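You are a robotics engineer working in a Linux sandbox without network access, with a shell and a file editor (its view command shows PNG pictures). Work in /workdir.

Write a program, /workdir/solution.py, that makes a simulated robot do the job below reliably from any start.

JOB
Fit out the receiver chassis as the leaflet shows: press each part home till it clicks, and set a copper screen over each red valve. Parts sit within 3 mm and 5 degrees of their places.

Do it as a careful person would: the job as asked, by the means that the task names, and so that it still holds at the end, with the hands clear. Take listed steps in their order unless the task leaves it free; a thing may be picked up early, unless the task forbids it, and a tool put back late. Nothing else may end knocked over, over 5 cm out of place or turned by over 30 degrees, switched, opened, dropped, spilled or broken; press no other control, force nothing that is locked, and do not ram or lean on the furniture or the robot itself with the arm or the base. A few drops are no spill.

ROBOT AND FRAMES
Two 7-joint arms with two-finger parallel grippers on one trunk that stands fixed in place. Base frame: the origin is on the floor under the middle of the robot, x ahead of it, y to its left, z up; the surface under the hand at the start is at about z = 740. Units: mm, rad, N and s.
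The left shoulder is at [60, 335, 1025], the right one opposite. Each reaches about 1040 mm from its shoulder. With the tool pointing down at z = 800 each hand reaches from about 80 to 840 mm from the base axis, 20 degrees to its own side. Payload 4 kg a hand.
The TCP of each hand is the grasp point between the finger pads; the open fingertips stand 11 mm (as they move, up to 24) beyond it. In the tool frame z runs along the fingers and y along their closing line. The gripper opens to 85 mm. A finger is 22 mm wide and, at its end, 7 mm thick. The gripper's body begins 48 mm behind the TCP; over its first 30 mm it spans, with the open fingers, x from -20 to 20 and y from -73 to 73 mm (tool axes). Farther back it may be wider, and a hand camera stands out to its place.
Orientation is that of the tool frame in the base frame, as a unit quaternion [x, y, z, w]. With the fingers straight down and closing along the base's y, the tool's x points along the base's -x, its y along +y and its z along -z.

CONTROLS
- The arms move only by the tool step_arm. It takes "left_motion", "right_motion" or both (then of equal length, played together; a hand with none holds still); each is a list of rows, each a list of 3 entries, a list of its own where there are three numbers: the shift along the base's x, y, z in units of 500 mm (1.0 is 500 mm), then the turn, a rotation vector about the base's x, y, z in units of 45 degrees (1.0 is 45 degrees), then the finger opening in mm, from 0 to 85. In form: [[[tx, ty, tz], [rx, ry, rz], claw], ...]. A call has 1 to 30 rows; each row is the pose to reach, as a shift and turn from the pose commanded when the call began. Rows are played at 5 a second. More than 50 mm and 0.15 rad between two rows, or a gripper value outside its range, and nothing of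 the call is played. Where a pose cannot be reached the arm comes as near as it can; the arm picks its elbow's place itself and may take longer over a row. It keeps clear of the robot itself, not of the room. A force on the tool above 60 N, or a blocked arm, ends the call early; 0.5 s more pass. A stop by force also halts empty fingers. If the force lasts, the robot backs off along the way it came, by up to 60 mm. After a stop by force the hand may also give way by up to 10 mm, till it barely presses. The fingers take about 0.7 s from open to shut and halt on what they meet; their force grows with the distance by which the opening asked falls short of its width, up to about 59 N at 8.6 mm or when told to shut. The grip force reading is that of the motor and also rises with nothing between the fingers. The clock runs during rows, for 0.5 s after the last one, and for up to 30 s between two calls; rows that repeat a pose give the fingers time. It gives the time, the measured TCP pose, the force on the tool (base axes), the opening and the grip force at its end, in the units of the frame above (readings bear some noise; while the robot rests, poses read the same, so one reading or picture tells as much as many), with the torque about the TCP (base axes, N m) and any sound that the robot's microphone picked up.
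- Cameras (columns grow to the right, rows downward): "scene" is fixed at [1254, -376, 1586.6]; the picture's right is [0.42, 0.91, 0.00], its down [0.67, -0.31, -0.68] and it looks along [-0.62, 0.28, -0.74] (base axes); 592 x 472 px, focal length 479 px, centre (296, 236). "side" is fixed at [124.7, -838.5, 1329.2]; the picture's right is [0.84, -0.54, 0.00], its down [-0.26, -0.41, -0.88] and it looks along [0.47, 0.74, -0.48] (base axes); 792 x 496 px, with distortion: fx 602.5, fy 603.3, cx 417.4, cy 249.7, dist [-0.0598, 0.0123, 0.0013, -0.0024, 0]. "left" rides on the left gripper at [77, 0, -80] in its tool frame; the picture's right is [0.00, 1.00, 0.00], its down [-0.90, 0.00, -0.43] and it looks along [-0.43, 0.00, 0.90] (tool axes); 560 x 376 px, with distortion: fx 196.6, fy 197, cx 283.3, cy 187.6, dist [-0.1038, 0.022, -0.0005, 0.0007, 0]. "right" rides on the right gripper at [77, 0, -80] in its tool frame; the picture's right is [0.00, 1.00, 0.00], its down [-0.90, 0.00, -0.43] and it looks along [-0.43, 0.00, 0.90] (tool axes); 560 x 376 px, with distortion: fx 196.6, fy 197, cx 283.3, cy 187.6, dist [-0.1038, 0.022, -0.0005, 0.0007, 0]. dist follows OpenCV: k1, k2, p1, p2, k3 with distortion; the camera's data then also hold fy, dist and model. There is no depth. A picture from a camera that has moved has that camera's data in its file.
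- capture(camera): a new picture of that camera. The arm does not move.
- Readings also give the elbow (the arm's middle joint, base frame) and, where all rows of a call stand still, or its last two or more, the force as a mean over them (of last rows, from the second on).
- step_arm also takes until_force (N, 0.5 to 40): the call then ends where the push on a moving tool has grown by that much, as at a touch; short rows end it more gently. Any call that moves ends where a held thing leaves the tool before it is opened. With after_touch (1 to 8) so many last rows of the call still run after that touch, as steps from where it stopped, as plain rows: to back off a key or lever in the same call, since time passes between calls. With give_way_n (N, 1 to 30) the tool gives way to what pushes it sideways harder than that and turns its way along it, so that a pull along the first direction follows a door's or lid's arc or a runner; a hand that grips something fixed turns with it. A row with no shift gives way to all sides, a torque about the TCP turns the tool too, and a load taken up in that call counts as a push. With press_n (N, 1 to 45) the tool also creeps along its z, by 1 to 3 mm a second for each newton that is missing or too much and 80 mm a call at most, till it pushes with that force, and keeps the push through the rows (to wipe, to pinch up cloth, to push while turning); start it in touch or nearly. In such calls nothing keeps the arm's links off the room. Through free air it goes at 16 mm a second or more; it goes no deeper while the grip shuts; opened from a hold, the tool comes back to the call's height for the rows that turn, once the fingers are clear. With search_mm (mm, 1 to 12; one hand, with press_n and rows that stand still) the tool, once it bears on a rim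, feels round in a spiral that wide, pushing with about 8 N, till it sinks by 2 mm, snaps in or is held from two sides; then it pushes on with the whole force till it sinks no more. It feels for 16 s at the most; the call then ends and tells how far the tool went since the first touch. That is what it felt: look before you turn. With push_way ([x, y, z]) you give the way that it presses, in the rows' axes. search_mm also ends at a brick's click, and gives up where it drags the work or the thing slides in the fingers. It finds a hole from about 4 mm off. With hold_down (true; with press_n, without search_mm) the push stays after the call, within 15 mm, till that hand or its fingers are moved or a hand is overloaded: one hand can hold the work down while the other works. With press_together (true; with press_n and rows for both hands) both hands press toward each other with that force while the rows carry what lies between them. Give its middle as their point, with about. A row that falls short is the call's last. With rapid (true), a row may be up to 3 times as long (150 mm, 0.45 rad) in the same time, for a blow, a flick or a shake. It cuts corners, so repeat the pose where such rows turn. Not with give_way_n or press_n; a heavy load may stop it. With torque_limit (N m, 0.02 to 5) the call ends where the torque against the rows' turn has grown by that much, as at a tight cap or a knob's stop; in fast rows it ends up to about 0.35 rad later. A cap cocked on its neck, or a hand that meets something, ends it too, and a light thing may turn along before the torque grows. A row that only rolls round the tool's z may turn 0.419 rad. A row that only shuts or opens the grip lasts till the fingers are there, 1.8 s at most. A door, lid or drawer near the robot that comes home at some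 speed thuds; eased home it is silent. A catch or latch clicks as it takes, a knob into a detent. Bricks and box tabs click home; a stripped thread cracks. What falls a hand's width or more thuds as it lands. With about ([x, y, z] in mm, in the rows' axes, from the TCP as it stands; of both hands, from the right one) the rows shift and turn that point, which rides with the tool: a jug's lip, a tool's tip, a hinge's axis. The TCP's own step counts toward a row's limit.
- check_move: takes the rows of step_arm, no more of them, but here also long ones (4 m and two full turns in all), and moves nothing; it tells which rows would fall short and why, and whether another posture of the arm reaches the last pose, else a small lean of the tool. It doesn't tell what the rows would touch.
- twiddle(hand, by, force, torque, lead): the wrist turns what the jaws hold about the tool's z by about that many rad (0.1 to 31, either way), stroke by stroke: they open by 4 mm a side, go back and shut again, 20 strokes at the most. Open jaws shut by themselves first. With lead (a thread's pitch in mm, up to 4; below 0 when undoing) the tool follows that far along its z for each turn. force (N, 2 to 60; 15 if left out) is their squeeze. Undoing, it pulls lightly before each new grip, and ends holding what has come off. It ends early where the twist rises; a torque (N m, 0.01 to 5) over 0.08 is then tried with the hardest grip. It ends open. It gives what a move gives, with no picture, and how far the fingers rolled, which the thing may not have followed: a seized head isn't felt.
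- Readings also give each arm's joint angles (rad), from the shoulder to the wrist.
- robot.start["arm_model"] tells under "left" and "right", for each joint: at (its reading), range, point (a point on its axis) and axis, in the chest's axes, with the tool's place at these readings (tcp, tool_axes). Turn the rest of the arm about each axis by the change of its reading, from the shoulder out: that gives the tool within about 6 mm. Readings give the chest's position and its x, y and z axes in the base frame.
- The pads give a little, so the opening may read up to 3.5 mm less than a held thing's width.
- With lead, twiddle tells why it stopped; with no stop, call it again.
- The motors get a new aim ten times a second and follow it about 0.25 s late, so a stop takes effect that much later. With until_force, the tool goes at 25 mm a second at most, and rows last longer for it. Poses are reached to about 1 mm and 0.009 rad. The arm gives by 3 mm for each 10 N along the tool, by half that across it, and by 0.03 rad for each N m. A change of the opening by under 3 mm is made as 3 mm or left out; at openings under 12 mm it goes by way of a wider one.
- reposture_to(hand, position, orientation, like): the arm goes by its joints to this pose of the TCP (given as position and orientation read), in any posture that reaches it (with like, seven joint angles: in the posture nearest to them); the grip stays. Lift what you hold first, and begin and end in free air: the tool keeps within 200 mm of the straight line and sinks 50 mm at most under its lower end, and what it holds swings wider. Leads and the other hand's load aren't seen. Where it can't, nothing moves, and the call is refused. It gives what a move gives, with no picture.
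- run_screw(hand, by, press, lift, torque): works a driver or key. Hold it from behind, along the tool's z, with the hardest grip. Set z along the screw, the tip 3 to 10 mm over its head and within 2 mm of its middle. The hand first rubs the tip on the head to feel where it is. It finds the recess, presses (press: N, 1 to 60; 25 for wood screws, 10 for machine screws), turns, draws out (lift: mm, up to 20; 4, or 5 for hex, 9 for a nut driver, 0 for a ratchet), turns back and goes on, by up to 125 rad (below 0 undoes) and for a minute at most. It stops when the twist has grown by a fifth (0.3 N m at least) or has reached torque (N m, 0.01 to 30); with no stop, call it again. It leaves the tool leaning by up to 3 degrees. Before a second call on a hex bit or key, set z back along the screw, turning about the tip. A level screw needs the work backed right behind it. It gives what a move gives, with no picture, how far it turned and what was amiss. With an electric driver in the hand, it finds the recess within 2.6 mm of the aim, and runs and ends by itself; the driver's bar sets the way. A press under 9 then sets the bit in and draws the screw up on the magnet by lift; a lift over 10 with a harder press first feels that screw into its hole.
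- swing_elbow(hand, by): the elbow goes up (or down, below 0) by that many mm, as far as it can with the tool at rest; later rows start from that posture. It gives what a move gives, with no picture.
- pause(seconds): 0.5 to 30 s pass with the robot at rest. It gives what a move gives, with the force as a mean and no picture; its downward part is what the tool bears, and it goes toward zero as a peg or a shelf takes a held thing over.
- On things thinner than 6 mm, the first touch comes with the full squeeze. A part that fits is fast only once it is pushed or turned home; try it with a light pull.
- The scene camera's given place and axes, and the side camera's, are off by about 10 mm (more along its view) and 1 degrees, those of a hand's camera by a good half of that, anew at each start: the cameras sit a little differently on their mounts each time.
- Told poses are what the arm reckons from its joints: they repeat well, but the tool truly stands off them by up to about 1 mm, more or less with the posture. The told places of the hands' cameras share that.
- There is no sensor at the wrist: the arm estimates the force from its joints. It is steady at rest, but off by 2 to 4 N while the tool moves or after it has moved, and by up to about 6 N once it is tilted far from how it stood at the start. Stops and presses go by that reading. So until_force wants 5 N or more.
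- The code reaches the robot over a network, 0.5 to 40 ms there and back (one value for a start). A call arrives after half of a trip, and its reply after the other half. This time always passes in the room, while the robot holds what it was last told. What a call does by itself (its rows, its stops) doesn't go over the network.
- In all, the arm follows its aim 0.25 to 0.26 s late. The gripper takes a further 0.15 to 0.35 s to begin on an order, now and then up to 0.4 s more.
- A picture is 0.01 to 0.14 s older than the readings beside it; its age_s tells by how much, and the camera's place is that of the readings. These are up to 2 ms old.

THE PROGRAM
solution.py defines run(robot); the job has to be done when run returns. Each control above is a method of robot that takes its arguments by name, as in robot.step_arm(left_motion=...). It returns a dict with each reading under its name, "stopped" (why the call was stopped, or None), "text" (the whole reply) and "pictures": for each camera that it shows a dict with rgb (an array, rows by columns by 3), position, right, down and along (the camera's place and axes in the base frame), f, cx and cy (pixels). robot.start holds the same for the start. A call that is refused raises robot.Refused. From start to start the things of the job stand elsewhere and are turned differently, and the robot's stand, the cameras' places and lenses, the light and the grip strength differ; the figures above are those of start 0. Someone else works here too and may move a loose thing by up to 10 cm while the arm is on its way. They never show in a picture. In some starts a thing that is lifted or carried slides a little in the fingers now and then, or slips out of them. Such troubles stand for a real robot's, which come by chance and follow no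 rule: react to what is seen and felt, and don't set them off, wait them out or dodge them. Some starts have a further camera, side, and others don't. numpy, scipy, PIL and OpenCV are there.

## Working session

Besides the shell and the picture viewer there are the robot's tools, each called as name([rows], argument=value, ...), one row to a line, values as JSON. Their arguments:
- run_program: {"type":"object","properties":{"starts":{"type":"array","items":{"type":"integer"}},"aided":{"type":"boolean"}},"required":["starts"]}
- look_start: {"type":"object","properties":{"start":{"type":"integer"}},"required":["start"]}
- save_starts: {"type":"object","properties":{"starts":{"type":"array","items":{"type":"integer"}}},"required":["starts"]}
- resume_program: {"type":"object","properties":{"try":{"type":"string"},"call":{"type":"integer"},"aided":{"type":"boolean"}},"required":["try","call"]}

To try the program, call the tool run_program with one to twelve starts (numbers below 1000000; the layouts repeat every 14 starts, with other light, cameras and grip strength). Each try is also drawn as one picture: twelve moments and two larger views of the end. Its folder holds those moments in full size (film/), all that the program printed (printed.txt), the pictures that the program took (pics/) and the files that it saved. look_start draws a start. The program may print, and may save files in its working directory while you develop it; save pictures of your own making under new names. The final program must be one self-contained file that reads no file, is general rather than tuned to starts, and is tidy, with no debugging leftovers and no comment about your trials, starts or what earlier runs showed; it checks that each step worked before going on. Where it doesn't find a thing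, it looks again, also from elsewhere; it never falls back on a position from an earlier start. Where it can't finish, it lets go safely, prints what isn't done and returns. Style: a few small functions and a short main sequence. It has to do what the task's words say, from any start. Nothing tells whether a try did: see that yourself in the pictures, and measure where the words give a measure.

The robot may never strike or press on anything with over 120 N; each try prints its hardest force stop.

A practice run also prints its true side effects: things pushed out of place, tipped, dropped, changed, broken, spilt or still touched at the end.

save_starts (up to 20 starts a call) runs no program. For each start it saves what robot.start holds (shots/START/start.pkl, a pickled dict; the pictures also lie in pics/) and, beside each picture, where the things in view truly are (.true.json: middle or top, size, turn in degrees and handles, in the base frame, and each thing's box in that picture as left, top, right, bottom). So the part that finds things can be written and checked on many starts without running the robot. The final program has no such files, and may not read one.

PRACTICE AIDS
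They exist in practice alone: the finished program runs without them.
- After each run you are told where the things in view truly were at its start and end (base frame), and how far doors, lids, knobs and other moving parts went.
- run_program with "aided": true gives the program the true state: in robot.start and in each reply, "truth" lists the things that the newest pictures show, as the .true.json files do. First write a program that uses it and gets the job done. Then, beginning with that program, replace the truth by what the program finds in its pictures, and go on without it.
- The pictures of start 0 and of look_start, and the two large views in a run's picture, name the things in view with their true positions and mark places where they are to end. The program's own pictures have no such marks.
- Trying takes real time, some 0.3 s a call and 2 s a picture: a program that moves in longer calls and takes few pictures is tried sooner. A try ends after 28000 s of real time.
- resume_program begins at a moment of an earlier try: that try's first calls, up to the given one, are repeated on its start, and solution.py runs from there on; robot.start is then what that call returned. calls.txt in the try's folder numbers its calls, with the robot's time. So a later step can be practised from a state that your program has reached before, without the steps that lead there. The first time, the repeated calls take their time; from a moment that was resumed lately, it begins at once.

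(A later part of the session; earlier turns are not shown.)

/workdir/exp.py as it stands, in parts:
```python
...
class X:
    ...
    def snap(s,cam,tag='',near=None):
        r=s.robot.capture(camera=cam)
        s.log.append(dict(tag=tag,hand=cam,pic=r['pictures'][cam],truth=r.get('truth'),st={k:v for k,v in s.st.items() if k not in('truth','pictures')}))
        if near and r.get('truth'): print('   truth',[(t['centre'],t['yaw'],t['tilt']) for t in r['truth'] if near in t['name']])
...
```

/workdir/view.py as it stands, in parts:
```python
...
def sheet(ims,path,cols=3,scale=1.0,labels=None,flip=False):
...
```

run_program(starts=[0,14,28,42,56,70,84,98], aided=true)

```text
start 0: the program ran to its end; ended at 52 s after 45 calls; force stops 0; side effects: none; picture: runs/007_start0/film.png
truly, at the start (base frame, mm): copper screen middle [576.0, 466.0, 777.0], turned 17.0 degrees; copper screen middle [790.0, -95.0, 777.0], turned -154.0 degrees; green coil middle [731.0, 169.0, 763.0], turned -134.0 degrees; blue coil middle [570.0, 367.0, 763.0], turned 173.0 degrees; red valve middle [682.0, 275.0, 763.0], turned -1.0 degrees; red valve middle [627.0, 200.0, 790.0], turned -90.0 degrees; gold valve middle [534.0, -353.0, 763.0], turned -11.0 degrees; clear valve middle [661.0, 476.0, 755.0], turned 126.0 degrees; clear valve middle [585.0, -462.0, 763.0], turned 108.0 degrees; square filter can middle [627.0, 275.0, 782.0], turned -90.0 degrees; square filter can middle [627.0, -375.0, 782.0], turned -90.0 degrees; smoothing capacitor middle [869.0, -417.0, 755.0], turned 11.0 degrees; smoothing capacitor middle [477.0, -201.0, 755.0], turned 108.0 degrees; large knob middle [797.0, 44.0, 751.0], turned 148.0 degrees; small knob middle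 [766.0, 373.0, 759.0], turned -175.0 degrees; small knob middle [735.0, -527.0, 751.0], turned -36.0 degrees
truly, at the end (base frame, mm): copper screen middle [576.0, 466.0, 777.0], turned 17.0 degrees; copper screen middle [790.0, -95.0, 777.0], turned -154.0 degrees; green coil middle [729.0, 166.0, 763.0], turned -121.0 degrees; blue coil middle [567.0, 367.0, 763.0], turned 175.0 degrees; red valve middle [684.0, 273.0, 763.0], turned -38.0 degrees; red valve middle [642.0, 39.0, 826.0], turned -90.0 degrees; gold valve middle [534.0, -353.0, 763.0], turned -11.0 degrees; clear valve middle [661.0, 476.0, 755.0], turned 126.0 degrees; clear valve middle [585.0, -462.0, 763.0], turned 108.0 degrees; square filter can middle [627.0, 275.0, 782.0], turned -90.0 degrees; square filter can middle [627.0, -375.0, 782.0], turned -90.0 degrees; smoothing capacitor middle [869.0, -417.0, 755.0], turned 11.0 degrees; smoothing capacitor middle [477.0, -201.0, 755.0], turned 108.0 degrees; large knob middle [797.0, 44.0, 751.0], turned 148.0 degrees; small knob middle [766.0, 373.0, 759.0], turned -175.0 degrees; small knob middle [735.0, -527.0, 751.0], turned -36.0 degrees
off(0, 4) [  0.4   4.  866.4] F [-1.0, -0.6, 1.7] None stopped in row 4 (left hand): the force on the tool changed by as much as was asked; the commanded pose now lies on the row's line, as far along as the tool got 11.9
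off(0, 3) [ -0.2   2.1 862.9] F [0.0, -1.1, 6.8] None None 14.8
off(0, 2) [ -0.3   1.6 862.7] F [-0.2, 0.4, 5.2] None None 17.8
off(0, 1) [  0.1   0.8 862.9] F [-1.7, 1.2, 6.9] None None 20.8
off(0, -1) [ -0.1  -0.7 863. ] F [-1.3, 1.2, 7.2] None None 23.8
off(0, -2) [  0.1  -1.7 862.7] F [-2.3, 1.1, 6.9] None None 26.7
off(0, -3) [ -0.2  -3.  862.5] F [-1.9, 1.6, 5.8] None None 29.7
off(3, 0) [  2.4  -0.4 865.5] F [0.0, 0.3, 0.4] None stopped in row 4 (left hand): the force on the tool changed by as much as was asked; the commanded pose now lies on the row's line, as far along as the tool got 32.9
off(2, 0) [  2.1   0.6 865.7] F [0.5, 0.7, -0.6] None stopped in row 4 (left hand): the force on the tool changed by as much as was asked; the commanded pose now lies on the row's line, as far along as the tool got 36.1
off(-2, 0) [ -0.9  -1.4 862.6] F [0.7, -0.9, 6.0] None None 39.0
off(-3, 0) [ -1.2  -1.1 862.6] F [2.6, -1.6, 4.9] None None 42.0
search(0, 0) 4.4s [  0.2  -0.3 855.8] F [-0.1, 0.0, 0.7] snap stopped in row 5 (left hand): it sank and bears again, or is held from two sides; the commanded pose is now the measured one 48.0
    ['the left tool went since the first touch: [0.5, 0.3, -6.8]', 'heard: snap', 'stopped in row 5 (left hand): it sank and bears again, or is held from two sides; the commanded pose is now the measured one']
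[([684.0, 273.0, 763.0], -38.0, 90), ([642.0, 39.0, 826.0], -90.0, 0)]

start 14: the program ran to its end; ended at 52 s after 24 calls; force stops 0; side effects: none; picture: runs/007_start14/film.png
truly, at the start (base frame, mm): copper screen middle [576.0, 466.0, 777.0], turned 17.0 degrees; copper screen middle [790.0, -95.0, 777.0], turned -154.0 degrees; green coil middle [731.0, 169.0, 763.0], turned -134.0 degrees; blue coil middle [570.0, 367.0, 763.0], turned 173.0 degrees; red valve middle [682.0, 275.0, 763.0], turned -1.0 degrees; red valve middle [627.0, 200.0, 790.0], turned -90.0 degrees; gold valve middle [534.0, -353.0, 763.0], turned -11.0 degrees; clear valve middle [661.0, 476.0, 755.0], turned 126.0 degrees; clear valve middle [585.0, -462.0, 763.0], turned 108.0 degrees; square filter can middle [627.0, 275.0, 782.0], turned -90.0 degrees; square filter can middle [627.0, -375.0, 782.0], turned -90.0 degrees; smoothing capacitor middle [869.0, -417.0, 755.0], turned 11.0 degrees; smoothing capacitor middle [477.0, -201.0, 755.0], turned 108.0 degrees; large knob middle [797.0, 44.0, 751.0], turned 148.0 degrees; small knob middle [766.0, 373.0, 759.0], turned -175.0 degrees; small knob middle [735.0, -527.0, 751.0], turned -36.0 degrees
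truly, at the end (base frame, mm): copper screen middle [576.0, 466.0, 777.0], turned 17.0 degrees; copper screen middle [762.0, -13.0, 761.0], turned -178.0 degrees; green coil middle [729.0, 166.0, 763.0], turned -121.0 degrees; blue coil middle [567.0, 367.0, 763.0], turned 175.0 degrees; red valve middle [684.0, 273.0, 763.0], turned -38.0 degrees; red valve middle [643.0, 45.0, 827.0], turned -88.0 degrees; gold valve middle [534.0, -353.0, 763.0], turned -11.0 degrees; clear valve middle [661.0, 476.0, 755.0], turned 126.0 degrees; clear valve middle [585.0, -462.0, 763.0], turned 108.0 degrees; square filter can middle [627.0, 275.0, 782.0], turned -90.0 degrees; square filter can middle [627.0, -375.0, 782.0], turned -90.0 degrees; smoothing capacitor middle [869.0, -417.0, 755.0], turned 11.0 degrees; smoothing capacitor middle [477.0, -201.0, 755.0], turned 108.0 degrees; large knob middle [797.0, 44.0, 751.0], turned 148.0 degrees; small knob middle [766.0, 373.0, 759.0], turned -175.0 degrees; small knob middle [735.0, -527.0, 751.0], turned -36.0 degrees
search(2, 3) 4.2s [  0.4   0.5 855.9] F [0.0, -0.5, 0.7] snap stopped in row 5 (left hand): it sank and bears again, or is held from two sides; the commanded pose is now the measured one 14.6
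    ['the left tool went since the first touch: [0.1, -0.4, -7.4]', 'heard: snap', 'stopped in row 5 (left hand): it sank and bears again, or is held from two sides; the commanded pose is now the measured one']
[([684.0, 273.0, 763.0], -38.0, 90), ([642.0, 40.0, 826.0], -90.0, 0)]
screen w0.0 [790.4 -94.7 796.8] F [0.9, 1.2, 1.2] None None 25.7
search(2, 0) 16.8s [  4.3  -3.3 894.8] F [0.9, -0.6, 8.2] None None 47.4
    ['the left tool went since the first touch: [-6.1, 2.1, 1.0]']
[([576.0, 466.0, 777.0], 17.0, 0), ([762.0, -13.0, 761.0], -178.0, 90)]

start 28: the program ran to its end; ended at 68 s after 54 calls; force stops 0; side effects: none; picture: runs/007_start28/film.png
truly, at the start (base frame, mm): copper screen middle [576.0, 466.0, 777.0], turned 17.0 degrees; copper screen middle [790.0, -95.0, 777.0], turned -154.0 degrees; green coil middle [731.0, 169.0, 763.0], turned -134.0 degrees; blue coil middle [570.0, 367.0, 763.0], turned 173.0 degrees; red valve middle [682.0, 275.0, 763.0], turned -1.0 degrees; red valve middle [627.0, 200.0, 790.0], turned -90.0 degrees; gold valve middle [534.0, -353.0, 763.0], turned -11.0 degrees; clear valve middle [661.0, 476.0, 755.0], turned 126.0 degrees; clear valve middle [585.0, -462.0, 763.0], turned 108.0 degrees; square filter can middle [627.0, 275.0, 782.0], turned -90.0 degrees; square filter can middle [627.0, -375.0, 782.0], turned -90.0 degrees; smoothing capacitor middle [869.0, -417.0, 755.0], turned 11.0 degrees; smoothing capacitor middle [477.0, -201.0, 755.0], turned 108.0 degrees; large knob middle [797.0, 44.0, 751.0], turned 148.0 degrees; small knob middle [766.0, 373.0, 759.0], turned -175.0 degrees; small knob middle [735.0, -527.0, 751.0], turned -36.0 degrees
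truly, at the end (base frame, mm): copper screen middle [576.0, 466.0, 777.0], turned 17.0 degrees; copper screen middle [790.0, -95.0, 777.0], turned -154.0 degrees; green coil middle [729.0, 166.0, 763.0], turned -124.0 degrees; blue coil middle [567.0, 367.0, 763.0], turned 175.0 degrees; red valve middle [684.0, 273.0, 763.0], turned -38.0 degrees; red valve middle [627.0, 200.0, 790.0], turned -90.0 degrees; gold valve middle [534.0, -353.0, 763.0], turned -11.0 degrees; clear valve middle [661.0, 476.0, 755.0], turned 126.0 degrees; clear valve middle [585.0, -462.0, 763.0], turned 108.0 degrees; square filter can middle [642.0, -20.0, 819.0], turned -90.0 degrees; square filter can middle [627.0, -375.0, 782.0], turned -90.0 degrees; smoothing capacitor middle [869.0, -417.0, 755.0], turned 11.0 degrees; smoothing capacitor middle [477.0, -201.0, 755.0], turned 108.0 degrees; large knob middle [797.0, 44.0, 751.0], turned 148.0 degrees; small knob middle [766.0, 373.0, 759.0], turned -175.0 degrees; small knob middle [735.0, -527.0, 751.0], turned -36.0 degrees
 lies on the row's line, as far along as the tool got 20.6
off(0, 1) [  0.2   1.3 843.2] F [1.0, -0.5, 2.2] None None 23.6
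off(0, -1) [  0.5   0.4 847.6] F [-1.2, 0.0, -0.5] None stopped in row 4 (left hand): the force on the tool changed by as much as was asked; the commanded pose now lies on the row's line, as far along as the tool got 26.8
off(0, -2) [ -0.6  -2.4 849.8] F [-0.1, -0.5, 1.9] None stopped in row 4 (left hand): the force on the tool changed by as much as was asked; the commanded pose now lies on the row's line, as far along as the tool got 29.8
off(0, -3) [  0.8  -2.9 849.6] F [0.6, -0.3, 1.0] None stopped in row 4 (left hand): the force on the tool changed by as much as was asked; the commanded pose now lies on the row's line, as far along as the tool got 32.9
off(3, 0) [  2.3  -0.5 849.4] F [-0.6, -0.9, 0.3] None stopped in row 4 (left hand): the force on the tool changed by as much as was asked; the commanded pose now lies on the row's line, as far along as the tool got 36.1
off(2, 0) [  1.6  -0.4 848. ] F [-1.7, 1.2, 0.9] None stopped in row 4 (left hand): the force on the tool changed by as much as was asked; the commanded pose now lies on the row's line, as far along as the tool got 39.3
off(-2, 0) [ -0.5   1.1 843. ] F [2.7, -0.4, 1.5] None None 42.3
off(-3, 0) [ -0.8   0.8 843.1] F [3.2, -0.2, 2.2] None None 45.3
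yaw 8
off(0, 0) [  0.1   0.9 848.9] F [0.0, -0.3, -0.4] None stopped in row 4 (left hand): the force on the tool changed by as much as was asked; the commanded pose now lies on the row's line, as far along as the tool got 49.3
yaw 5
off(0, 0) [  0.5   0.3 849. ] F [-0.7, -0.5, -1.4] None stopped in row 4 (left hand): the force on the tool changed by as much as was asked; the commanded pose now lies on the row's line, as far along as the tool got 53.0
yaw 3
off(0, 0) [  0.5   0.4 848.3] F [0.6, 0.9, 1.1] None stopped in row 4 (left hand): the force on the tool changed by as much as was asked; the commanded pose now lies on the row's line, as far along as the tool got 56.3
search(0, 0) 6.6s [ -0.7   1.4 843. ] F [-0.8, -0.3, 1.4] None stopped in row 5 (left hand): it sank and bears again, or is held from two sides; the commanded pose is now the measured one 64.5
    ['the left tool went since the first touch: [-0.4, 2.9, -6.5]', 'stopped in row 5 (left hand): it sank and bears again, or is held from two sides; the commanded pose is now the measured one']
[([642.0, -20.0, 819.0], -90.0, 0), ([627.0, -375.0, 782.0], -90.0, 0)]

start 42: the program ran to its end; ended at 73 s after 48 calls; force stops 0; side effects: none; picture: runs/007_start42/film.png
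truly, at the start (base frame, mm): copper screen middle [576.0, 466.0, 777.0], turned 17.0 degrees; copper screen middle [790.0, -95.0, 777.0], turned -154.0 degrees; green coil middle [731.0, 169.0, 763.0], turned -134.0 degrees; blue coil middle [570.0, 367.0, 763.0], turned 173.0 degrees; red valve middle [682.0, 275.0, 763.0], turned -1.0 degrees; red valve middle [627.0, 200.0, 790.0], turned -90.0 degrees; gold valve middle [534.0, -353.0, 763.0], turned -11.0 degrees; clear valve middle [661.0, 476.0, 755.0], turned 126.0 degrees; clear valve middle [585.0, -462.0, 763.0], turned 108.0 degrees; square filter can middle [627.0, 275.0, 782.0], turned -90.0 degrees; square filter can middle [627.0, -375.0, 782.0], turned -90.0 degrees; smoothing capacitor middle [869.0, -417.0, 755.0], turned 11.0 degrees; smoothing capacitor middle [477.0, -201.0, 755.0], turned 108.0 degrees; large knob middle [797.0, 44.0, 751.0], turned 148.0 degrees; small knob middle [766.0, 373.0, 759.0], turned -175.0 degrees; small knob middle [735.0, -527.0, 751.0], turned -36.0 degrees
truly, at the end (base frame, mm): copper screen middle [576.0, 466.0, 777.0], turned 17.0 degrees; copper screen middle [790.0, -95.0, 777.0], turned -154.0 degrees; green coil middle [731.0, 169.0, 763.0], turned -134.0 degrees; blue coil middle [570.0, 367.0, 763.0], turned 173.0 degrees; red valve middle [682.0, 275.0, 763.0], turned -1.0 degrees; red valve middle [627.0, 200.0, 790.0], turned -90.0 degrees; gold valve middle [534.0, -353.0, 763.0], turned -11.0 degrees; clear valve middle [661.0, 476.0, 755.0], turned 126.0 degrees; clear valve middle [585.0, -462.0, 763.0], turned 108.0 degrees; square filter can middle [627.0, 275.0, 782.0], turned -90.0 degrees; square filter can middle [627.0, -375.0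, 782.0], turned -90.0 degrees; smoothing capacitor middle [869.0, -417.0, 755.0], turned 11.0 degrees; smoothing capacitor middle [477.0, -201.0, 755.0], turned 108.0 degrees; large knob middle [797.0, 44.0, 751.0], turned 148.0 degrees; small knob middle [766.0, 373.0, 759.0], turned -175.0 degrees; small knob middle [799.0, -587.0, 751.0], turned -34.0 degrees
knob w0.0 [ 735.1 -526.6  769.1] F [0.3, -0.3, 0.7] None None 7.7
off(0, 6) [  1.    6.2 823.4] F [-0.8, -2.2, 8.4] None None 15.2
off(0, 4) [  0.    4.5 823.5] F [-1.7, -2.0, 6.6] None None 19.1
off(0, 3) [  0.4   2.5 823.4] F [-0.6, -1.1, 3.0] None stopped in row 5 (right hand): the force on the tool changed by as much as was asked; the commanded pose now lies on the row's line, as far along as the tool got 22.5
off(0, 2) [  0.4   2.  823.5] F [-2.0, -2.9, 7.7] None None 25.6
off(0, 1) [  0.    1.6 823.4] F [-2.4, -2.7, 7.5] None None 28.7
off(0, -1) [  0.1   0.  823.4] F [-1.1, -2.0, 6.8] None None 31.8
off(0, -2) [  0.2  -0.6 823.6] F [-1.5, -1.2, 8.6] None None 34.9
off(0, -3) [  0.   -2.7 823.7] F [-1.9, -2.2, 8.9] None None 38.1
off(3, 0) [  2.7   0.9 823.5] F [-2.1, -0.4, 7.5] None None 41.2
off(2, 0) [  1.9   0.6 823.6] F [-1.6, -1.2, 6.9] None None 44.3
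off(-2, 0) [ -2.2   1.1 823.2] F [-1.9, -1.0, 6.9] None None 47.4
off(-3, 0) [ -3.1   1.  823.4] F [-3.0, -1.7, 7.1] None None 50.5
search(0, 0) 17.5s [  0.5   1.4 823.4] F [-0.6, 0.9, 9.6] None None 69.6
    ['the right tool went since the first touch: [0.6, 0.4, 0.1]']
[([766.0, 373.0, 759.0], -175.0, 0), ([799.0, -587.0, 751.0], -34.0, 0)]

start 56: the program crashed; ended at 34 s after 20 calls; force stops 0; side effects: rd screen1 is still touched; picture: runs/007_start56/film.png
truly, at the start (base frame, mm): copper screen middle [576.0, 466.0, 777.0], turned 17.0 degrees; copper screen middle [790.0, -95.0, 777.0], turned -154.0 degrees; green coil middle [731.0, 169.0, 763.0], turned -134.0 degrees; blue coil middle [570.0, 367.0, 763.0], turned 173.0 degrees; red valve middle [682.0, 275.0, 763.0], turned -1.0 degrees; red valve middle [627.0, 200.0, 790.0], turned -90.0 degrees; gold valve middle [534.0, -353.0, 763.0], turned -11.0 degrees; clear valve middle [661.0, 476.0, 755.0], turned 126.0 degrees; clear valve middle [585.0, -462.0, 763.0], turned 108.0 degrees; square filter can middle [627.0, 275.0, 782.0], turned -90.0 degrees; square filter can middle [627.0, -375.0, 782.0], turned -90.0 degrees; smoothing capacitor middle [869.0, -417.0, 755.0], turned 11.0 degrees; smoothing capacitor middle [477.0, -201.0, 755.0], turned 108.0 degrees; large knob middle [797.0, 44.0, 751.0], turned 148.0 degrees; small knob middle [766.0, 373.0, 759.0], turned -175.0 degrees; small knob middle [735.0, -527.0, 751.0], turned -36.0 degrees
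truly, at the end (base frame, mm): copper screen middle [576.0, 466.0, 777.0], turned 17.0 degrees; copper screen middle [643.0, 44.0, 911.0], turned -150.0 degrees; green coil middle [729.0, 166.0, 763.0], turned -121.0 degrees; blue coil middle [567.0, 367.0, 763.0], turned 175.0 degrees; red valve middle [683.0, 273.0, 763.0], turned -38.0 degrees; red valve middle [642.0, 40.0, 826.0], turned -90.0 degrees; gold valve middle [534.0, -353.0, 763.0], turned -11.0 degrees; clear valve middle [661.0, 476.0, 755.0], turned 126.0 degrees; clear valve middle [585.0, -462.0, 763.0], turned 108.0 degrees; square filter can middle [627.0, 275.0, 782.0], turned -90.0 degrees; square filter can middle [627.0, -375.0, 782.0], turned -90.0 degrees; smoothing capacitor middle [869.0, -417.0, 755.0], turned 11.0 degrees; smoothing capacitor middle [477.0, -201.0, 755.0], turned 108.0 degrees; large knob middle [797.0, 44.0, 751.0], turned 148.0 degrees; small knob middle [766.0, 373.0, 759.0], turned -175.0 degrees; small knob middle [735.0, -527.0, 751.0], turned -36.0 degrees
search(0, 0) 5.0s [  0.3   0.7 855.9] F [0.6, 0.4, 0.8] snap stopped in row 5 (left hand): it sank and bears again, or is held from two sides; the commanded pose is now the measured one 16.2
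    ['the left tool went since the first touch: [0.2, 0.0, -6.9]', 'heard: snap', 'stopped in row 5 (left hand): it sank and bears again, or is held from two sides; the commanded pose is now the measured one']
[([683.0, 273.0, 763.0], -38.0, 90), ([642.0, 40.0, 826.0], -90.0, 0)]
screen w41.6 [790.6 -95.4 798.4] F [-0.8, 1.3, 3.3] None None 27.9
Traceback (most recent call last):
  File "solution.py", line 43, in run
    probe(h,t,930,835,[(0,8),(0,5),(0,3),(0,0)])
    ~~~~~^^^^^^^^^^^^^^^^^^^^^^^^^^^^^^^^^^^^^^^
  File "solution.py", line 15, in probe
    r=go(h,t+o+[0,0,z1],step=3,until_force=9); tr(r,h,f'off{off}',t)
  File "/workdir/exp.py", line 23, in go
    r=s.robot.step_arm(**{hand+'_motion':rows},**kw)
Refused: the rows must be a list of 1 to 30 entries

start 70: the program ran to its end; ended at 19 s after 12 calls; force stops 0; side effects: none; picture: runs/007_start70/film.png
truly, at the start (base frame, mm): copper screen middle [576.0, 466.0, 777.0], turned 17.0 degrees; copper screen middle [790.0, -95.0, 777.0], turned -154.0 degrees; green coil middle [731.0, 169.0, 763.0], turned -134.0 degrees; blue coil middle [570.0, 367.0, 763.0], turned 173.0 degrees; red valve middle [682.0, 275.0, 763.0], turned -1.0 degrees; red valve middle [627.0, 200.0, 790.0], turned -90.0 degrees; gold valve middle [534.0, -353.0, 763.0], turned -11.0 degrees; clear valve middle [661.0, 476.0, 755.0], turned 126.0 degrees; clear valve middle [585.0, -462.0, 763.0], turned 108.0 degrees; square filter can middle [627.0, 275.0, 782.0], turned -90.0 degrees; square filter can middle [627.0, -375.0, 782.0], turned -90.0 degrees; smoothing capacitor middle [869.0, -417.0, 755.0], turned 11.0 degrees; smoothing capacitor middle [477.0, -201.0, 755.0], turned 108.0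 degrees; large knob middle [797.0, 44.0, 751.0], turned 148.0 degrees; small knob middle [766.0, 373.0, 759.0], turned -175.0 degrees; small knob middle [735.0, -527.0, 751.0], turned -36.0 degrees
truly, at the end (base frame, mm): copper screen middle [576.0, 466.0, 777.0], turned 17.0 degrees; copper screen middle [790.0, -95.0, 777.0], turned -154.0 degrees; green coil middle [729.0, 166.0, 763.0], turned -121.0 degrees; blue coil middle [567.0, 367.0, 763.0], turned 175.0 degrees; red valve middle [684.0, 273.0, 763.0], turned -38.0 degrees; red valve middle [646.0, 40.0, 827.0], turned -90.0 degrees; gold valve middle [534.0, -353.0, 763.0], turned -11.0 degrees; clear valve middle [661.0, 476.0, 755.0], turned 126.0 degrees; clear valve middle [585.0, -462.0, 763.0], turned 108.0 degrees; square filter can middle [627.0, 275.0, 782.0], turned -90.0 degrees; square filter can middle [627.0, -375.0, 782.0], turned -90.0 degrees; smoothing capacitor middle [869.0, -417.0, 755.0], turned 11.0 degrees; smoothing capacitor middle [477.0, -201.0, 755.0], turned 108.0 degrees; large knob middle [797.0, 44.0, 751.0], turned 148.0 degrees; small knob middle [766.0, 373.0, 759.0], turned -175.0 degrees; small knob middle [735.0, -527.0, 751.0], turned -36.0 degrees
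search(0, 0) 4.4s [  0.1   0.1 856.4] F [-0.7, 3.1, 0.5] snap stopped in row 5 (left hand): it sank and bears again, or is held from two sides; the commanded pose is now the measured one 15.3
    ['the left tool went since the first touch: [0.6, -0.6, -5.8]', 'heard: snap', 'stopped in row 5 (left hand): it sank and bears again, or is held from two sides; the commanded pose is now the measured one']
[([684.0, 273.0, 763.0], -38.0, 90), ([646.0, 40.0, 827.0], -90.0, 6)]

start 84: the program ran to its end; ended at 23 s after 12 calls; force stops 0; side effects: none; picture: runs/007_start84/film.png
truly, at the start (base frame, mm): copper screen middle [576.0, 466.0, 777.0], turned 17.0 degrees; copper screen middle [790.0, -95.0, 777.0], turned -154.0 degrees; green coil middle [731.0, 169.0, 763.0], turned -134.0 degrees; blue coil middle [570.0, 367.0, 763.0], turned 173.0 degrees; red valve middle [682.0, 275.0, 763.0], turned -1.0 degrees; red valve middle [627.0, 200.0, 790.0], turned -90.0 degrees; gold valve middle [534.0, -353.0, 763.0], turned -11.0 degrees; clear valve middle [661.0, 476.0, 755.0], turned 126.0 degrees; clear valve middle [585.0, -462.0, 763.0], turned 108.0 degrees; square filter can middle [627.0, 275.0, 782.0], turned -90.0 degrees; square filter can middle [627.0, -375.0, 782.0], turned -90.0 degrees; smoothing capacitor middle [869.0, -417.0, 755.0], turned 11.0 degrees; smoothing capacitor middle [477.0, -201.0, 755.0], turned 108.0 degrees; large knob middle [797.0, 44.0, 751.0], turned 148.0 degrees; small knob middle [766.0, 373.0, 759.0], turned -175.0 degrees; small knob middle [735.0, -527.0, 751.0], turned -36.0 degrees
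truly, at the end (base frame, mm): copper screen middle [576.0, 466.0, 777.0], turned 17.0 degrees; copper screen middle [790.0, -95.0, 777.0], turned -154.0 degrees; green coil middle [729.0, 166.0, 763.0], turned -124.0 degrees; blue coil middle [567.0, 367.0, 763.0], turned 175.0 degrees; red valve middle [684.0, 273.0, 763.0], turned -38.0 degrees; red valve middle [627.0, 200.0, 790.0], turned -90.0 degrees; gold valve middle [534.0, -353.0, 763.0], turned -11.0 degrees; clear valve middle [661.0, 476.0, 755.0], turned 126.0 degrees; clear valve middle [585.0, -462.0, 763.0], turned 108.0 degrees; square filter can middle [642.0, -20.0, 818.0], turned -89.0 degrees; square filter can middle [627.0, -375.0, 782.0], turned -90.0 degrees; smoothing capacitor middle [869.0, -417.0, 755.0], turned 11.0 degrees; smoothing capacitor middle [477.0, -201.0, 755.0], turned 108.0 degrees; large knob middle [797.0, 44.0, 751.0], turned 148.0 degrees; small knob middle [766.0, 373.0, 759.0], turned -175.0 degrees; small knob middle [735.0, -527.0, 751.0], turned -36.0 degrees
search(2, -3) 6.7s [  0.1   1.3 839.6] F [1.2, 0.4, 2.5] snap stopped in row 5 (left hand): it sank and bears again, or is held from two sides; the commanded pose is now the measured one 19.0
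    ['the left tool went since the first touch: [-1.4, 4.0, -8.3]', 'heard: snap', 'stopped in row 5 (left hand): it sank and bears again, or is held from two sides; the commanded pose is now the measured one']
[([642.0, -20.0, 818.0], -89.0, 0), ([627.0, -375.0, 782.0], -90.0, 0)]

start 98: the program ran to its end; ended at 22 s after 12 calls; force stops 0; side effects: none; picture: runs/007_start98/film.png
truly, at the start (base frame, mm): copper screen middle [576.0, 466.0, 777.0], turned 17.0 degrees; copper screen middle [790.0, -95.0, 777.0], turned -154.0 degrees; green coil middle [731.0, 169.0, 763.0], turned -134.0 degrees; blue coil middle [570.0, 367.0, 763.0], turned 173.0 degrees; red valve middle [682.0, 275.0, 763.0], turned -1.0 degrees; red valve middle [627.0, 200.0, 790.0], turned -90.0 degrees; gold valve middle [534.0, -353.0, 763.0], turned -11.0 degrees; clear valve middle [661.0, 476.0, 755.0], turned 126.0 degrees; clear valve middle [585.0, -462.0, 763.0], turned 108.0 degrees; square filter can middle [627.0, 275.0, 782.0], turned -90.0 degrees; square filter can middle [627.0, -375.0, 782.0], turned -90.0 degrees; smoothing capacitor middle [869.0, -417.0, 755.0], turned 11.0 degrees; smoothing capacitor middle [477.0, -201.0, 755.0], turned 108.0 degrees; large knob middle [797.0, 44.0, 751.0], turned 148.0 degrees; small knob middle [766.0, 373.0, 759.0], turned -175.0 degrees; small knob middle [735.0, -527.0, 751.0], turned -36.0 degrees
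truly, at the end (base frame, mm): copper screen middle [576.0, 466.0, 777.0], turned 17.0 degrees; copper screen middle [790.0, -95.0, 777.0], turned -154.0 degrees; green coil middle [731.0, 169.0, 763.0], turned -134.0 degrees; blue coil middle [570.0, 367.0, 763.0], turned 173.0 degrees; red valve middle [682.0, 275.0, 763.0], turned -1.0 degrees; red valve middle [627.0, 200.0, 790.0], turned -90.0 degrees; gold valve middle [534.0, -353.0, 763.0], turned -11.0 degrees; clear valve middle [661.0, 476.0, 755.0], turned 126.0 degrees; clear valve middle [585.0, -462.0, 763.0], turned 108.0 degrees; square filter can middle [627.0, 275.0, 782.0], turned -90.0 degrees; square filter can middle [627.0, -375.0, 782.0], turned -90.0 degrees; smoothing capacitor middle [869.0, -417.0, 755.0], turned 11.0 degrees; smoothing capacitor middle [477.0, -201.0, 755.0], turned 108.0 degrees; large knob middle [797.0, 44.0, 751.0], turned 148.0 degrees; small knob middle [766.0, 373.0, 759.0], turned -175.0 degrees; small knob middle [575.0, -96.0, 799.0], turned -33.0 degrees
knob w27.6 [ 734.8 -526.8  768.8] F [0.9, 1.0, -0.2] None None 7.3
search(2, -3) 5.7s [ -0.3   1.  817.1] F [1.3, 0.1, 0.2] None stopped in row 5 (right hand): it sank and bears again, or is held from two sides; the commanded pose is now the measured one 18.4
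    ['the right tool went since the first touch: [-2.4, 3.7, -12.5]', 'stopped in row 5 (right hand): it sank and bears again, or is held from two sides; the commanded pose is now the measured one']
[([766.0, 373.0, 759.0], -175.0, 0), ([575.0, -96.0, 799.0], -33.0, 0)]
```

```bash
cd /workdir
cat view.py; cat > v1.py <<'E'
import pickle,numpy as np
from view import sheet
ims=[];lab=[]
for k in range(14):
    S=pickle.load(open(f'shots/{k}/start.pkl','rb'))
    ims.append(S['pictures']['left']['rgb'][100:330]); lab.append(str(k))
sheet(ims,'tmp/a.png',3,1,lab)
E
python v1.py
```

```text
import cv2, numpy as np
def sheet(ims,path,cols=3,scale=1.0,labels=None,flip=False):
    out=[]
    for i,im in enumerate(ims):
        im=np.ascontiguousarray(im[::-1,::-1,::-1] if flip else im[...,::-1])
        if scale!=1: im=cv2.resize(im,None,fx=scale,fy=scale,interpolation=cv2.INTER_CUBIC if scale>1 else cv2.INTER_AREA)
        cv2.putText(im,str(labels[i] if labels else i),(4,16),0,0.5,(0,255,255),1,cv2.LINE_AA)
        out.append(im)
    H=max(i.shape[0] for i in out); W=max(i.shape[1] for i in out)
    out=[np.pad(i,((0,H-i.shape[0]),(0,W-i.shape[1]),(0,0))) for i in out]
    while len(out)%cols: out.append(np.zeros_like(out[0]))
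    cv2.imwrite(path,np.vstack([np.hstack(out[j:j+cols]) for j in range(0,len(out),cols)]))
```

View /workdir/tmp/a.png

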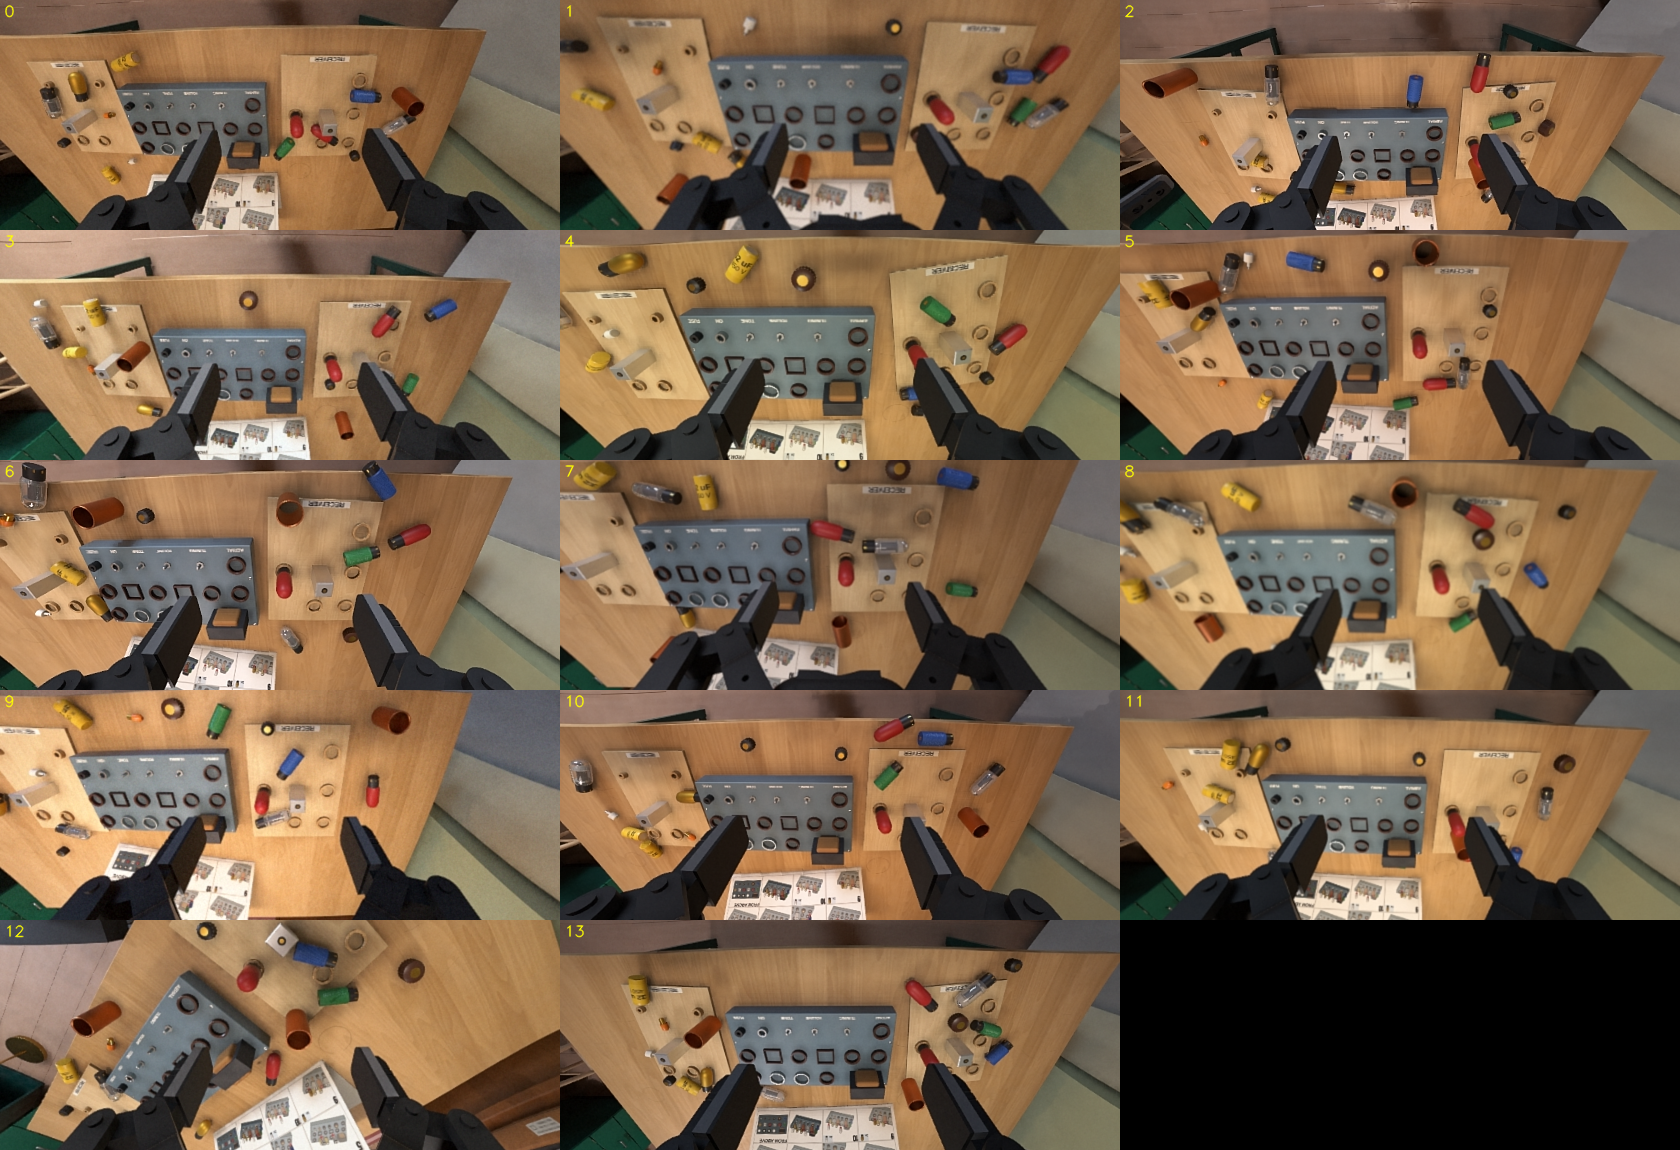

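View /workdir/runs/007_start14/film.png

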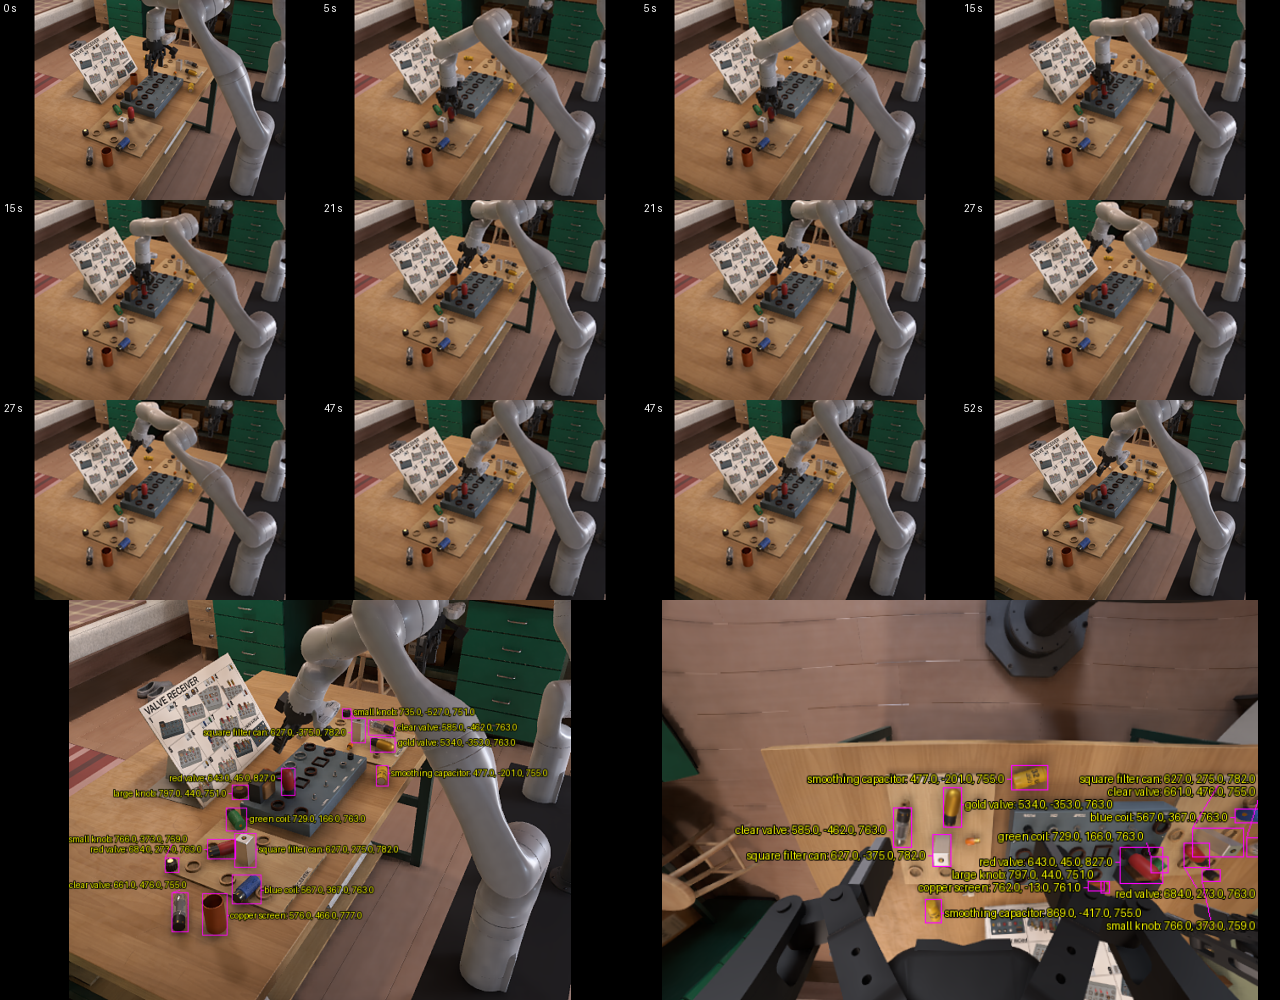

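```bash
cd /workdir; cat > v2.py <<'E'
import pickle,numpy as np,os
from scipy.spatial.transform import Rotation as Rot
np.set_printoptions(suppress=True,precision=2,linewidth=200)
for k in sorted(map(int,os.listdir('shots'))):
    S=pickle.load(open(f'shots/{k}/start.pkl','rb'))
    out=[]
    for h in('left','right'):
        P=S['pictures'][h]; R=Rot.from_quat(S[h+'_orientation']).as_matrix(); p=np.array(S[h+'_position'])
        out+=[(R.T@(np.array(P['position'])-p)).round(0),R.T@P['along'],P['f'],P['rgb'].shape[:2]]
    print(k,k%14,*out[:4],*out[4:6],S['chest position'],np.round(S['left_position']),np.round(S['right_position']))
E
python v2.py
```

```text
0 0 [ 77.  -0. -80.] [-0.43  0.    0.9 ] 196.6 (376, 560) [ 77.   0. -80.] [-0.43  0.    0.9 ] [0.1, 0.1, 1025.0] [ 425.  176. 1093.] [ 415. -198. 1089.]
1 1 [ 77.  -0. -80.] [-0.43  0.    0.9 ] 196.6 (376, 560) [ 77.  -0. -80.] [-0.43  0.    0.9 ] [0.0, -0.0, 1024.9] [ 515.  172. 1014.] [ 491. -233. 1007.]
2 2 [ 77.   0. -80.] [-0.43 -0.    0.9 ] 196.6 (376, 560) [ 77.  -1. -80.] [-0.43  0.    0.9 ] [0.0, 0.0, 1024.8] [ 375.   34. 1053.] [ 466. -280. 1013.]
3 3 [ 77.   0. -80.] [-0.43 -0.    0.9 ] 196.6 (376, 560) [ 77.  -1. -81.] [-0.43  0.    0.9 ] [-0.0, 0.0, 1024.8] [ 442.  127. 1084.] [ 453. -300. 1065.]
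4 4 [ 77.   0. -80.] [-0.43 -0.    0.9 ] 196.6 (376, 560) [ 77.   0. -80.] [-0.43  0.    0.9 ] [-0.1, -0.1, 1025.0] [ 516.  169. 1016.] [ 420. -189. 1081.]
5 5 [ 77.  -0. -80.] [-0.43 -0.    0.9 ] 196.6 (376, 560) [ 76.   0. -80.] [-0.43 -0.    0.9 ] [-0.1, 0.2, 1024.8] [ 472.  270. 1068.] [ 431. -159. 1083.]
6 6 [ 77.  -0. -80.] [-0.43 -0.    0.9 ] 196.6 (376, 560) [ 76.  -0. -80.] [-0.43 -0.    0.9 ] [0.0, -0.2, 1024.8] [ 462.  286. 1041.] [ 444. -117. 1076.]
7 7 [ 74.  -0. -74.] [-0.43 -0.    0.9 ] 196.6 (376, 560) [ 76.  -0. -80.] [-0.43 -0.    0.9 ] [-0.1, 0.1, 1024.7] [ 507.  196. 1023.] [ 497. -220. 1004.]
8 8 [ 77.  -0. -80.] [-0.43 -0.    0.9 ] 196.6 (376, 560) [ 77.   0. -80.] [-0.43 -0.    0.9 ] [-0.1, -0.1, 1024.6] [ 483.  250. 1031.] [ 472. -269. 1018.]
9 9 [ 77.   0. -80.] [-0.43  0.    0.9 ] 196.6 (376, 560) [ 77.   1. -80.] [-0.43 -0.    0.9 ] [0.0, -0.0, 1024.9] [ 488.  239. 1071.] [ 427. -170. 1088.]
10 10 [ 77.  -0. -80.] [-0.43  0.    0.9 ] 196.6 (376, 560) [ 77.   1. -80.] [-0.43 -0.    0.9 ] [-0.1, -0.1, 1024.8] [ 415.  196. 1086.] [ 492. -231. 1019.]
11 11 [ 77.   0. -80.] [-0.43  0.    0.9 ] 196.6 (376, 560) [ 77.   0. -80.] [-0.43  0.    0.9 ] [-0.1, -0.0, 1024.9] [ 426.  172. 1062.] [ 432. -157. 1056.]
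12 12 [ 77.   0. -80.] [-0.43  0.    0.9 ] 196.6 (376, 560) [ 77.  -1. -81.] [-0.43  0.    0.9 ] [-0.0, 0.0, 1024.8] [ 206.  781. 1005.] [ 373.   51. 1039.]
13 13 [ 77.   0. -80.] [-0.43 -0.    0.9 ] 196.6 (376, 560) [ 77.   0. -80.] [-0.43  0.    0.9 ] [0.1, 0.2, 1024.8] [ 428.  169. 1075.] [ 441. -130. 1049.]
14 0 [ 77.   0. -80.] [-0.43 -0.    0.9 ] 196.6 (376, 560) [ 78.   0. -81.] [-0.43 -0.    0.9 ] [-0.0, -0.0, 1025.0] [ 528.  130. 1027.] [ 407. -213. 1090.]
15 1 [ 77.  -0. -80.] [-0.43  0.    0.9 ] 196.6 (376, 560) [ 79.  -1. -79.] [-0.43  0.    0.9 ] [-0.1, -0.1, 1024.8] [ 443.  122. 1089.] [ 486. -244. 1037.]
16 2 [ 77.   0. -80.] [-0.43  0.    0.9 ] 196.6 (376, 560) [ 77.   0. -80.] [-0.43  0.    0.9 ] [-0.0, 0.1, 1024.9] [ 445.  114. 1064.] [ 464. -284. 1104.]
17 3 [ 77.  -0. -80.] [-0.43 -0.    0.9 ] 196.6 (376, 560) [ 77.  -1. -80.] [-0.43  0.    0.9 ] [-0.0, -0.2, 1024.6] [ 532.  109. 1018.] [ 454. -299. 1100.]
18 4 [ 77.   0. -80.] [-0.43 -0.    0.9 ] 196.6 (376, 560) [ 77.   0. -80.] [-0.43 -0.    0.9 ] [-0.3, -0.1, 1024.8] [ 513.  264. 1026.] [ 420. -188. 1103.]
19 5 [ 77.   0. -80.] [-0.43 -0.    0.9 ] 196.6 (376, 560) [ 77.   0. -80.] [-0.43 -0.    0.9 ] [-0.0, 0.2, 1024.8] [ 490.  235. 1008.] [ 414. -199. 1087.]
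20 6 [ 77.   0. -80.] [-0.43  0.    0.9 ] 196.6 (376, 560) [ 77.  -1. -81.] [-0.43  0.    0.9 ] [0.1, 0.0, 1024.9] [ 468.  276. 1015.] [ 529. -122. 1027.]
21 7 [ 77.   0. -80.] [-0.43 -0.    0.9 ] 196.6 (376, 560) [ 77.   0. -80.] [-0.43 -0.    0.9 ] [-0.1, -0.1, 1024.8] [ 439.  136. 1064.] [ 462. -287. 1039.]
22 8 [ 77.   0. -80.] [-0.43 -0.    0.9 ] 196.6 (376, 560) [ 77.   0. -80.] [-0.43 -0.    0.9 ] [0.1, -0.1, 1024.8] [ 418.  192. 1102.] [ 426. -174. 1097.]
23 9 [ 77.   0. -80.] [-0.43 -0.    0.9 ] 196.6 (376, 560) [ 80.  -0. -79.] [-0.43 -0.    0.9 ] [0.1, 0.0, 1024.8] [ 488.  240. 1023.] [ 477. -261. 1005.]
24 10 [ 74.   0. -75.] [-0.43  0.    0.9 ] 196.6 (376, 560) [ 77.   0. -80.] [-0.43  0.    0.9 ] [-0.2, 0.1, 1024.9] [ 498.  219. 1064.] [ 474. -266. 1006.]
25 11 [ 77.  -0. -80.] [-0.43  0.    0.9 ] 196.6 (376, 560) [ 77.  -0. -80.] [-0.43  0.    0.9 ] [0.1, -0.1, 1024.7] [ 443.  124. 1099.] [ 419. -189. 1091.]
26 12 [ 77.   0. -80.] [-0.43  0.    0.9 ] 196.6 (376, 560) [ 76.   0. -80.] [-0.43  0.    0.9 ] [0.0, -0.0, 1024.8] [ 207.  782. 1030.] [ 376.    4. 1066.]
27 13 [ 77.  -0. -80.] [-0.43 -0.    0.9 ] 196.6 (376, 560) [ 77.   0. -80.] [-0.43 -0.    0.9 ] [-0.2, -0.2, 1024.6] [ 539.  300. 1001.] [ 437. -144. 1067.]
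28 0 [ 77.   0. -80.] [-0.43  0.    0.9 ] 196.6 (376, 560) [ 77.  -0. -81.] [-0.43 -0.    0.9 ] [-0.1, 0.1, 1024.9] [ 442.  125. 1100.] [ 426. -175. 1065.]
40 12 [ 77.  -0. -80.] [-0.43 -0.    0.9 ] 196.6 (376, 560) [ 77.   1. -80.] [-0.43 -0.    0.9 ] [-0.1, -0.0, 1024.6] [ 166.  663. 1095.] [ 372.   60. 1059.]
54 12 [ 77.  -0. -80.] [-0.43  0.    0.9 ] 196.6 (376, 560) [ 77.  -0. -80.] [-0.43  0.    0.9 ] [0.1, 0.0, 1024.8] [ 167.  663. 1109.] [ 369.   72. 1016.]
1001 7 [ 77.  -0. -80.] [-0.43  0.    0.9 ] 196.6 (376, 560) [ 77.  -0. -80.] [-0.43  0.    0.9 ] [0.1, -0.1, 1024.7] [ 444.  119. 1067.] [ 492. -230. 1033.]
50012 4 [ 77.  -0. -80.] [-0.43 -0.    0.9 ] 196.6 (376, 560) [ 77.  -0. -80.] [-0.43 -0.    0.9 ] [0.0, -0.1, 1024.7] [ 432.  158. 1080.] [ 510. -191. 1032.]
777777 7 [ 77.  -0. -80.] [-0.43 -0.    0.9 ] 196.6 (376, 560) [ 78.   0. -80.] [-0.43  0.    0.9 ] [-0.1, 0.1, 1024.9] [ 430.  163. 1059.] [ 476. -262. 1059.]
```

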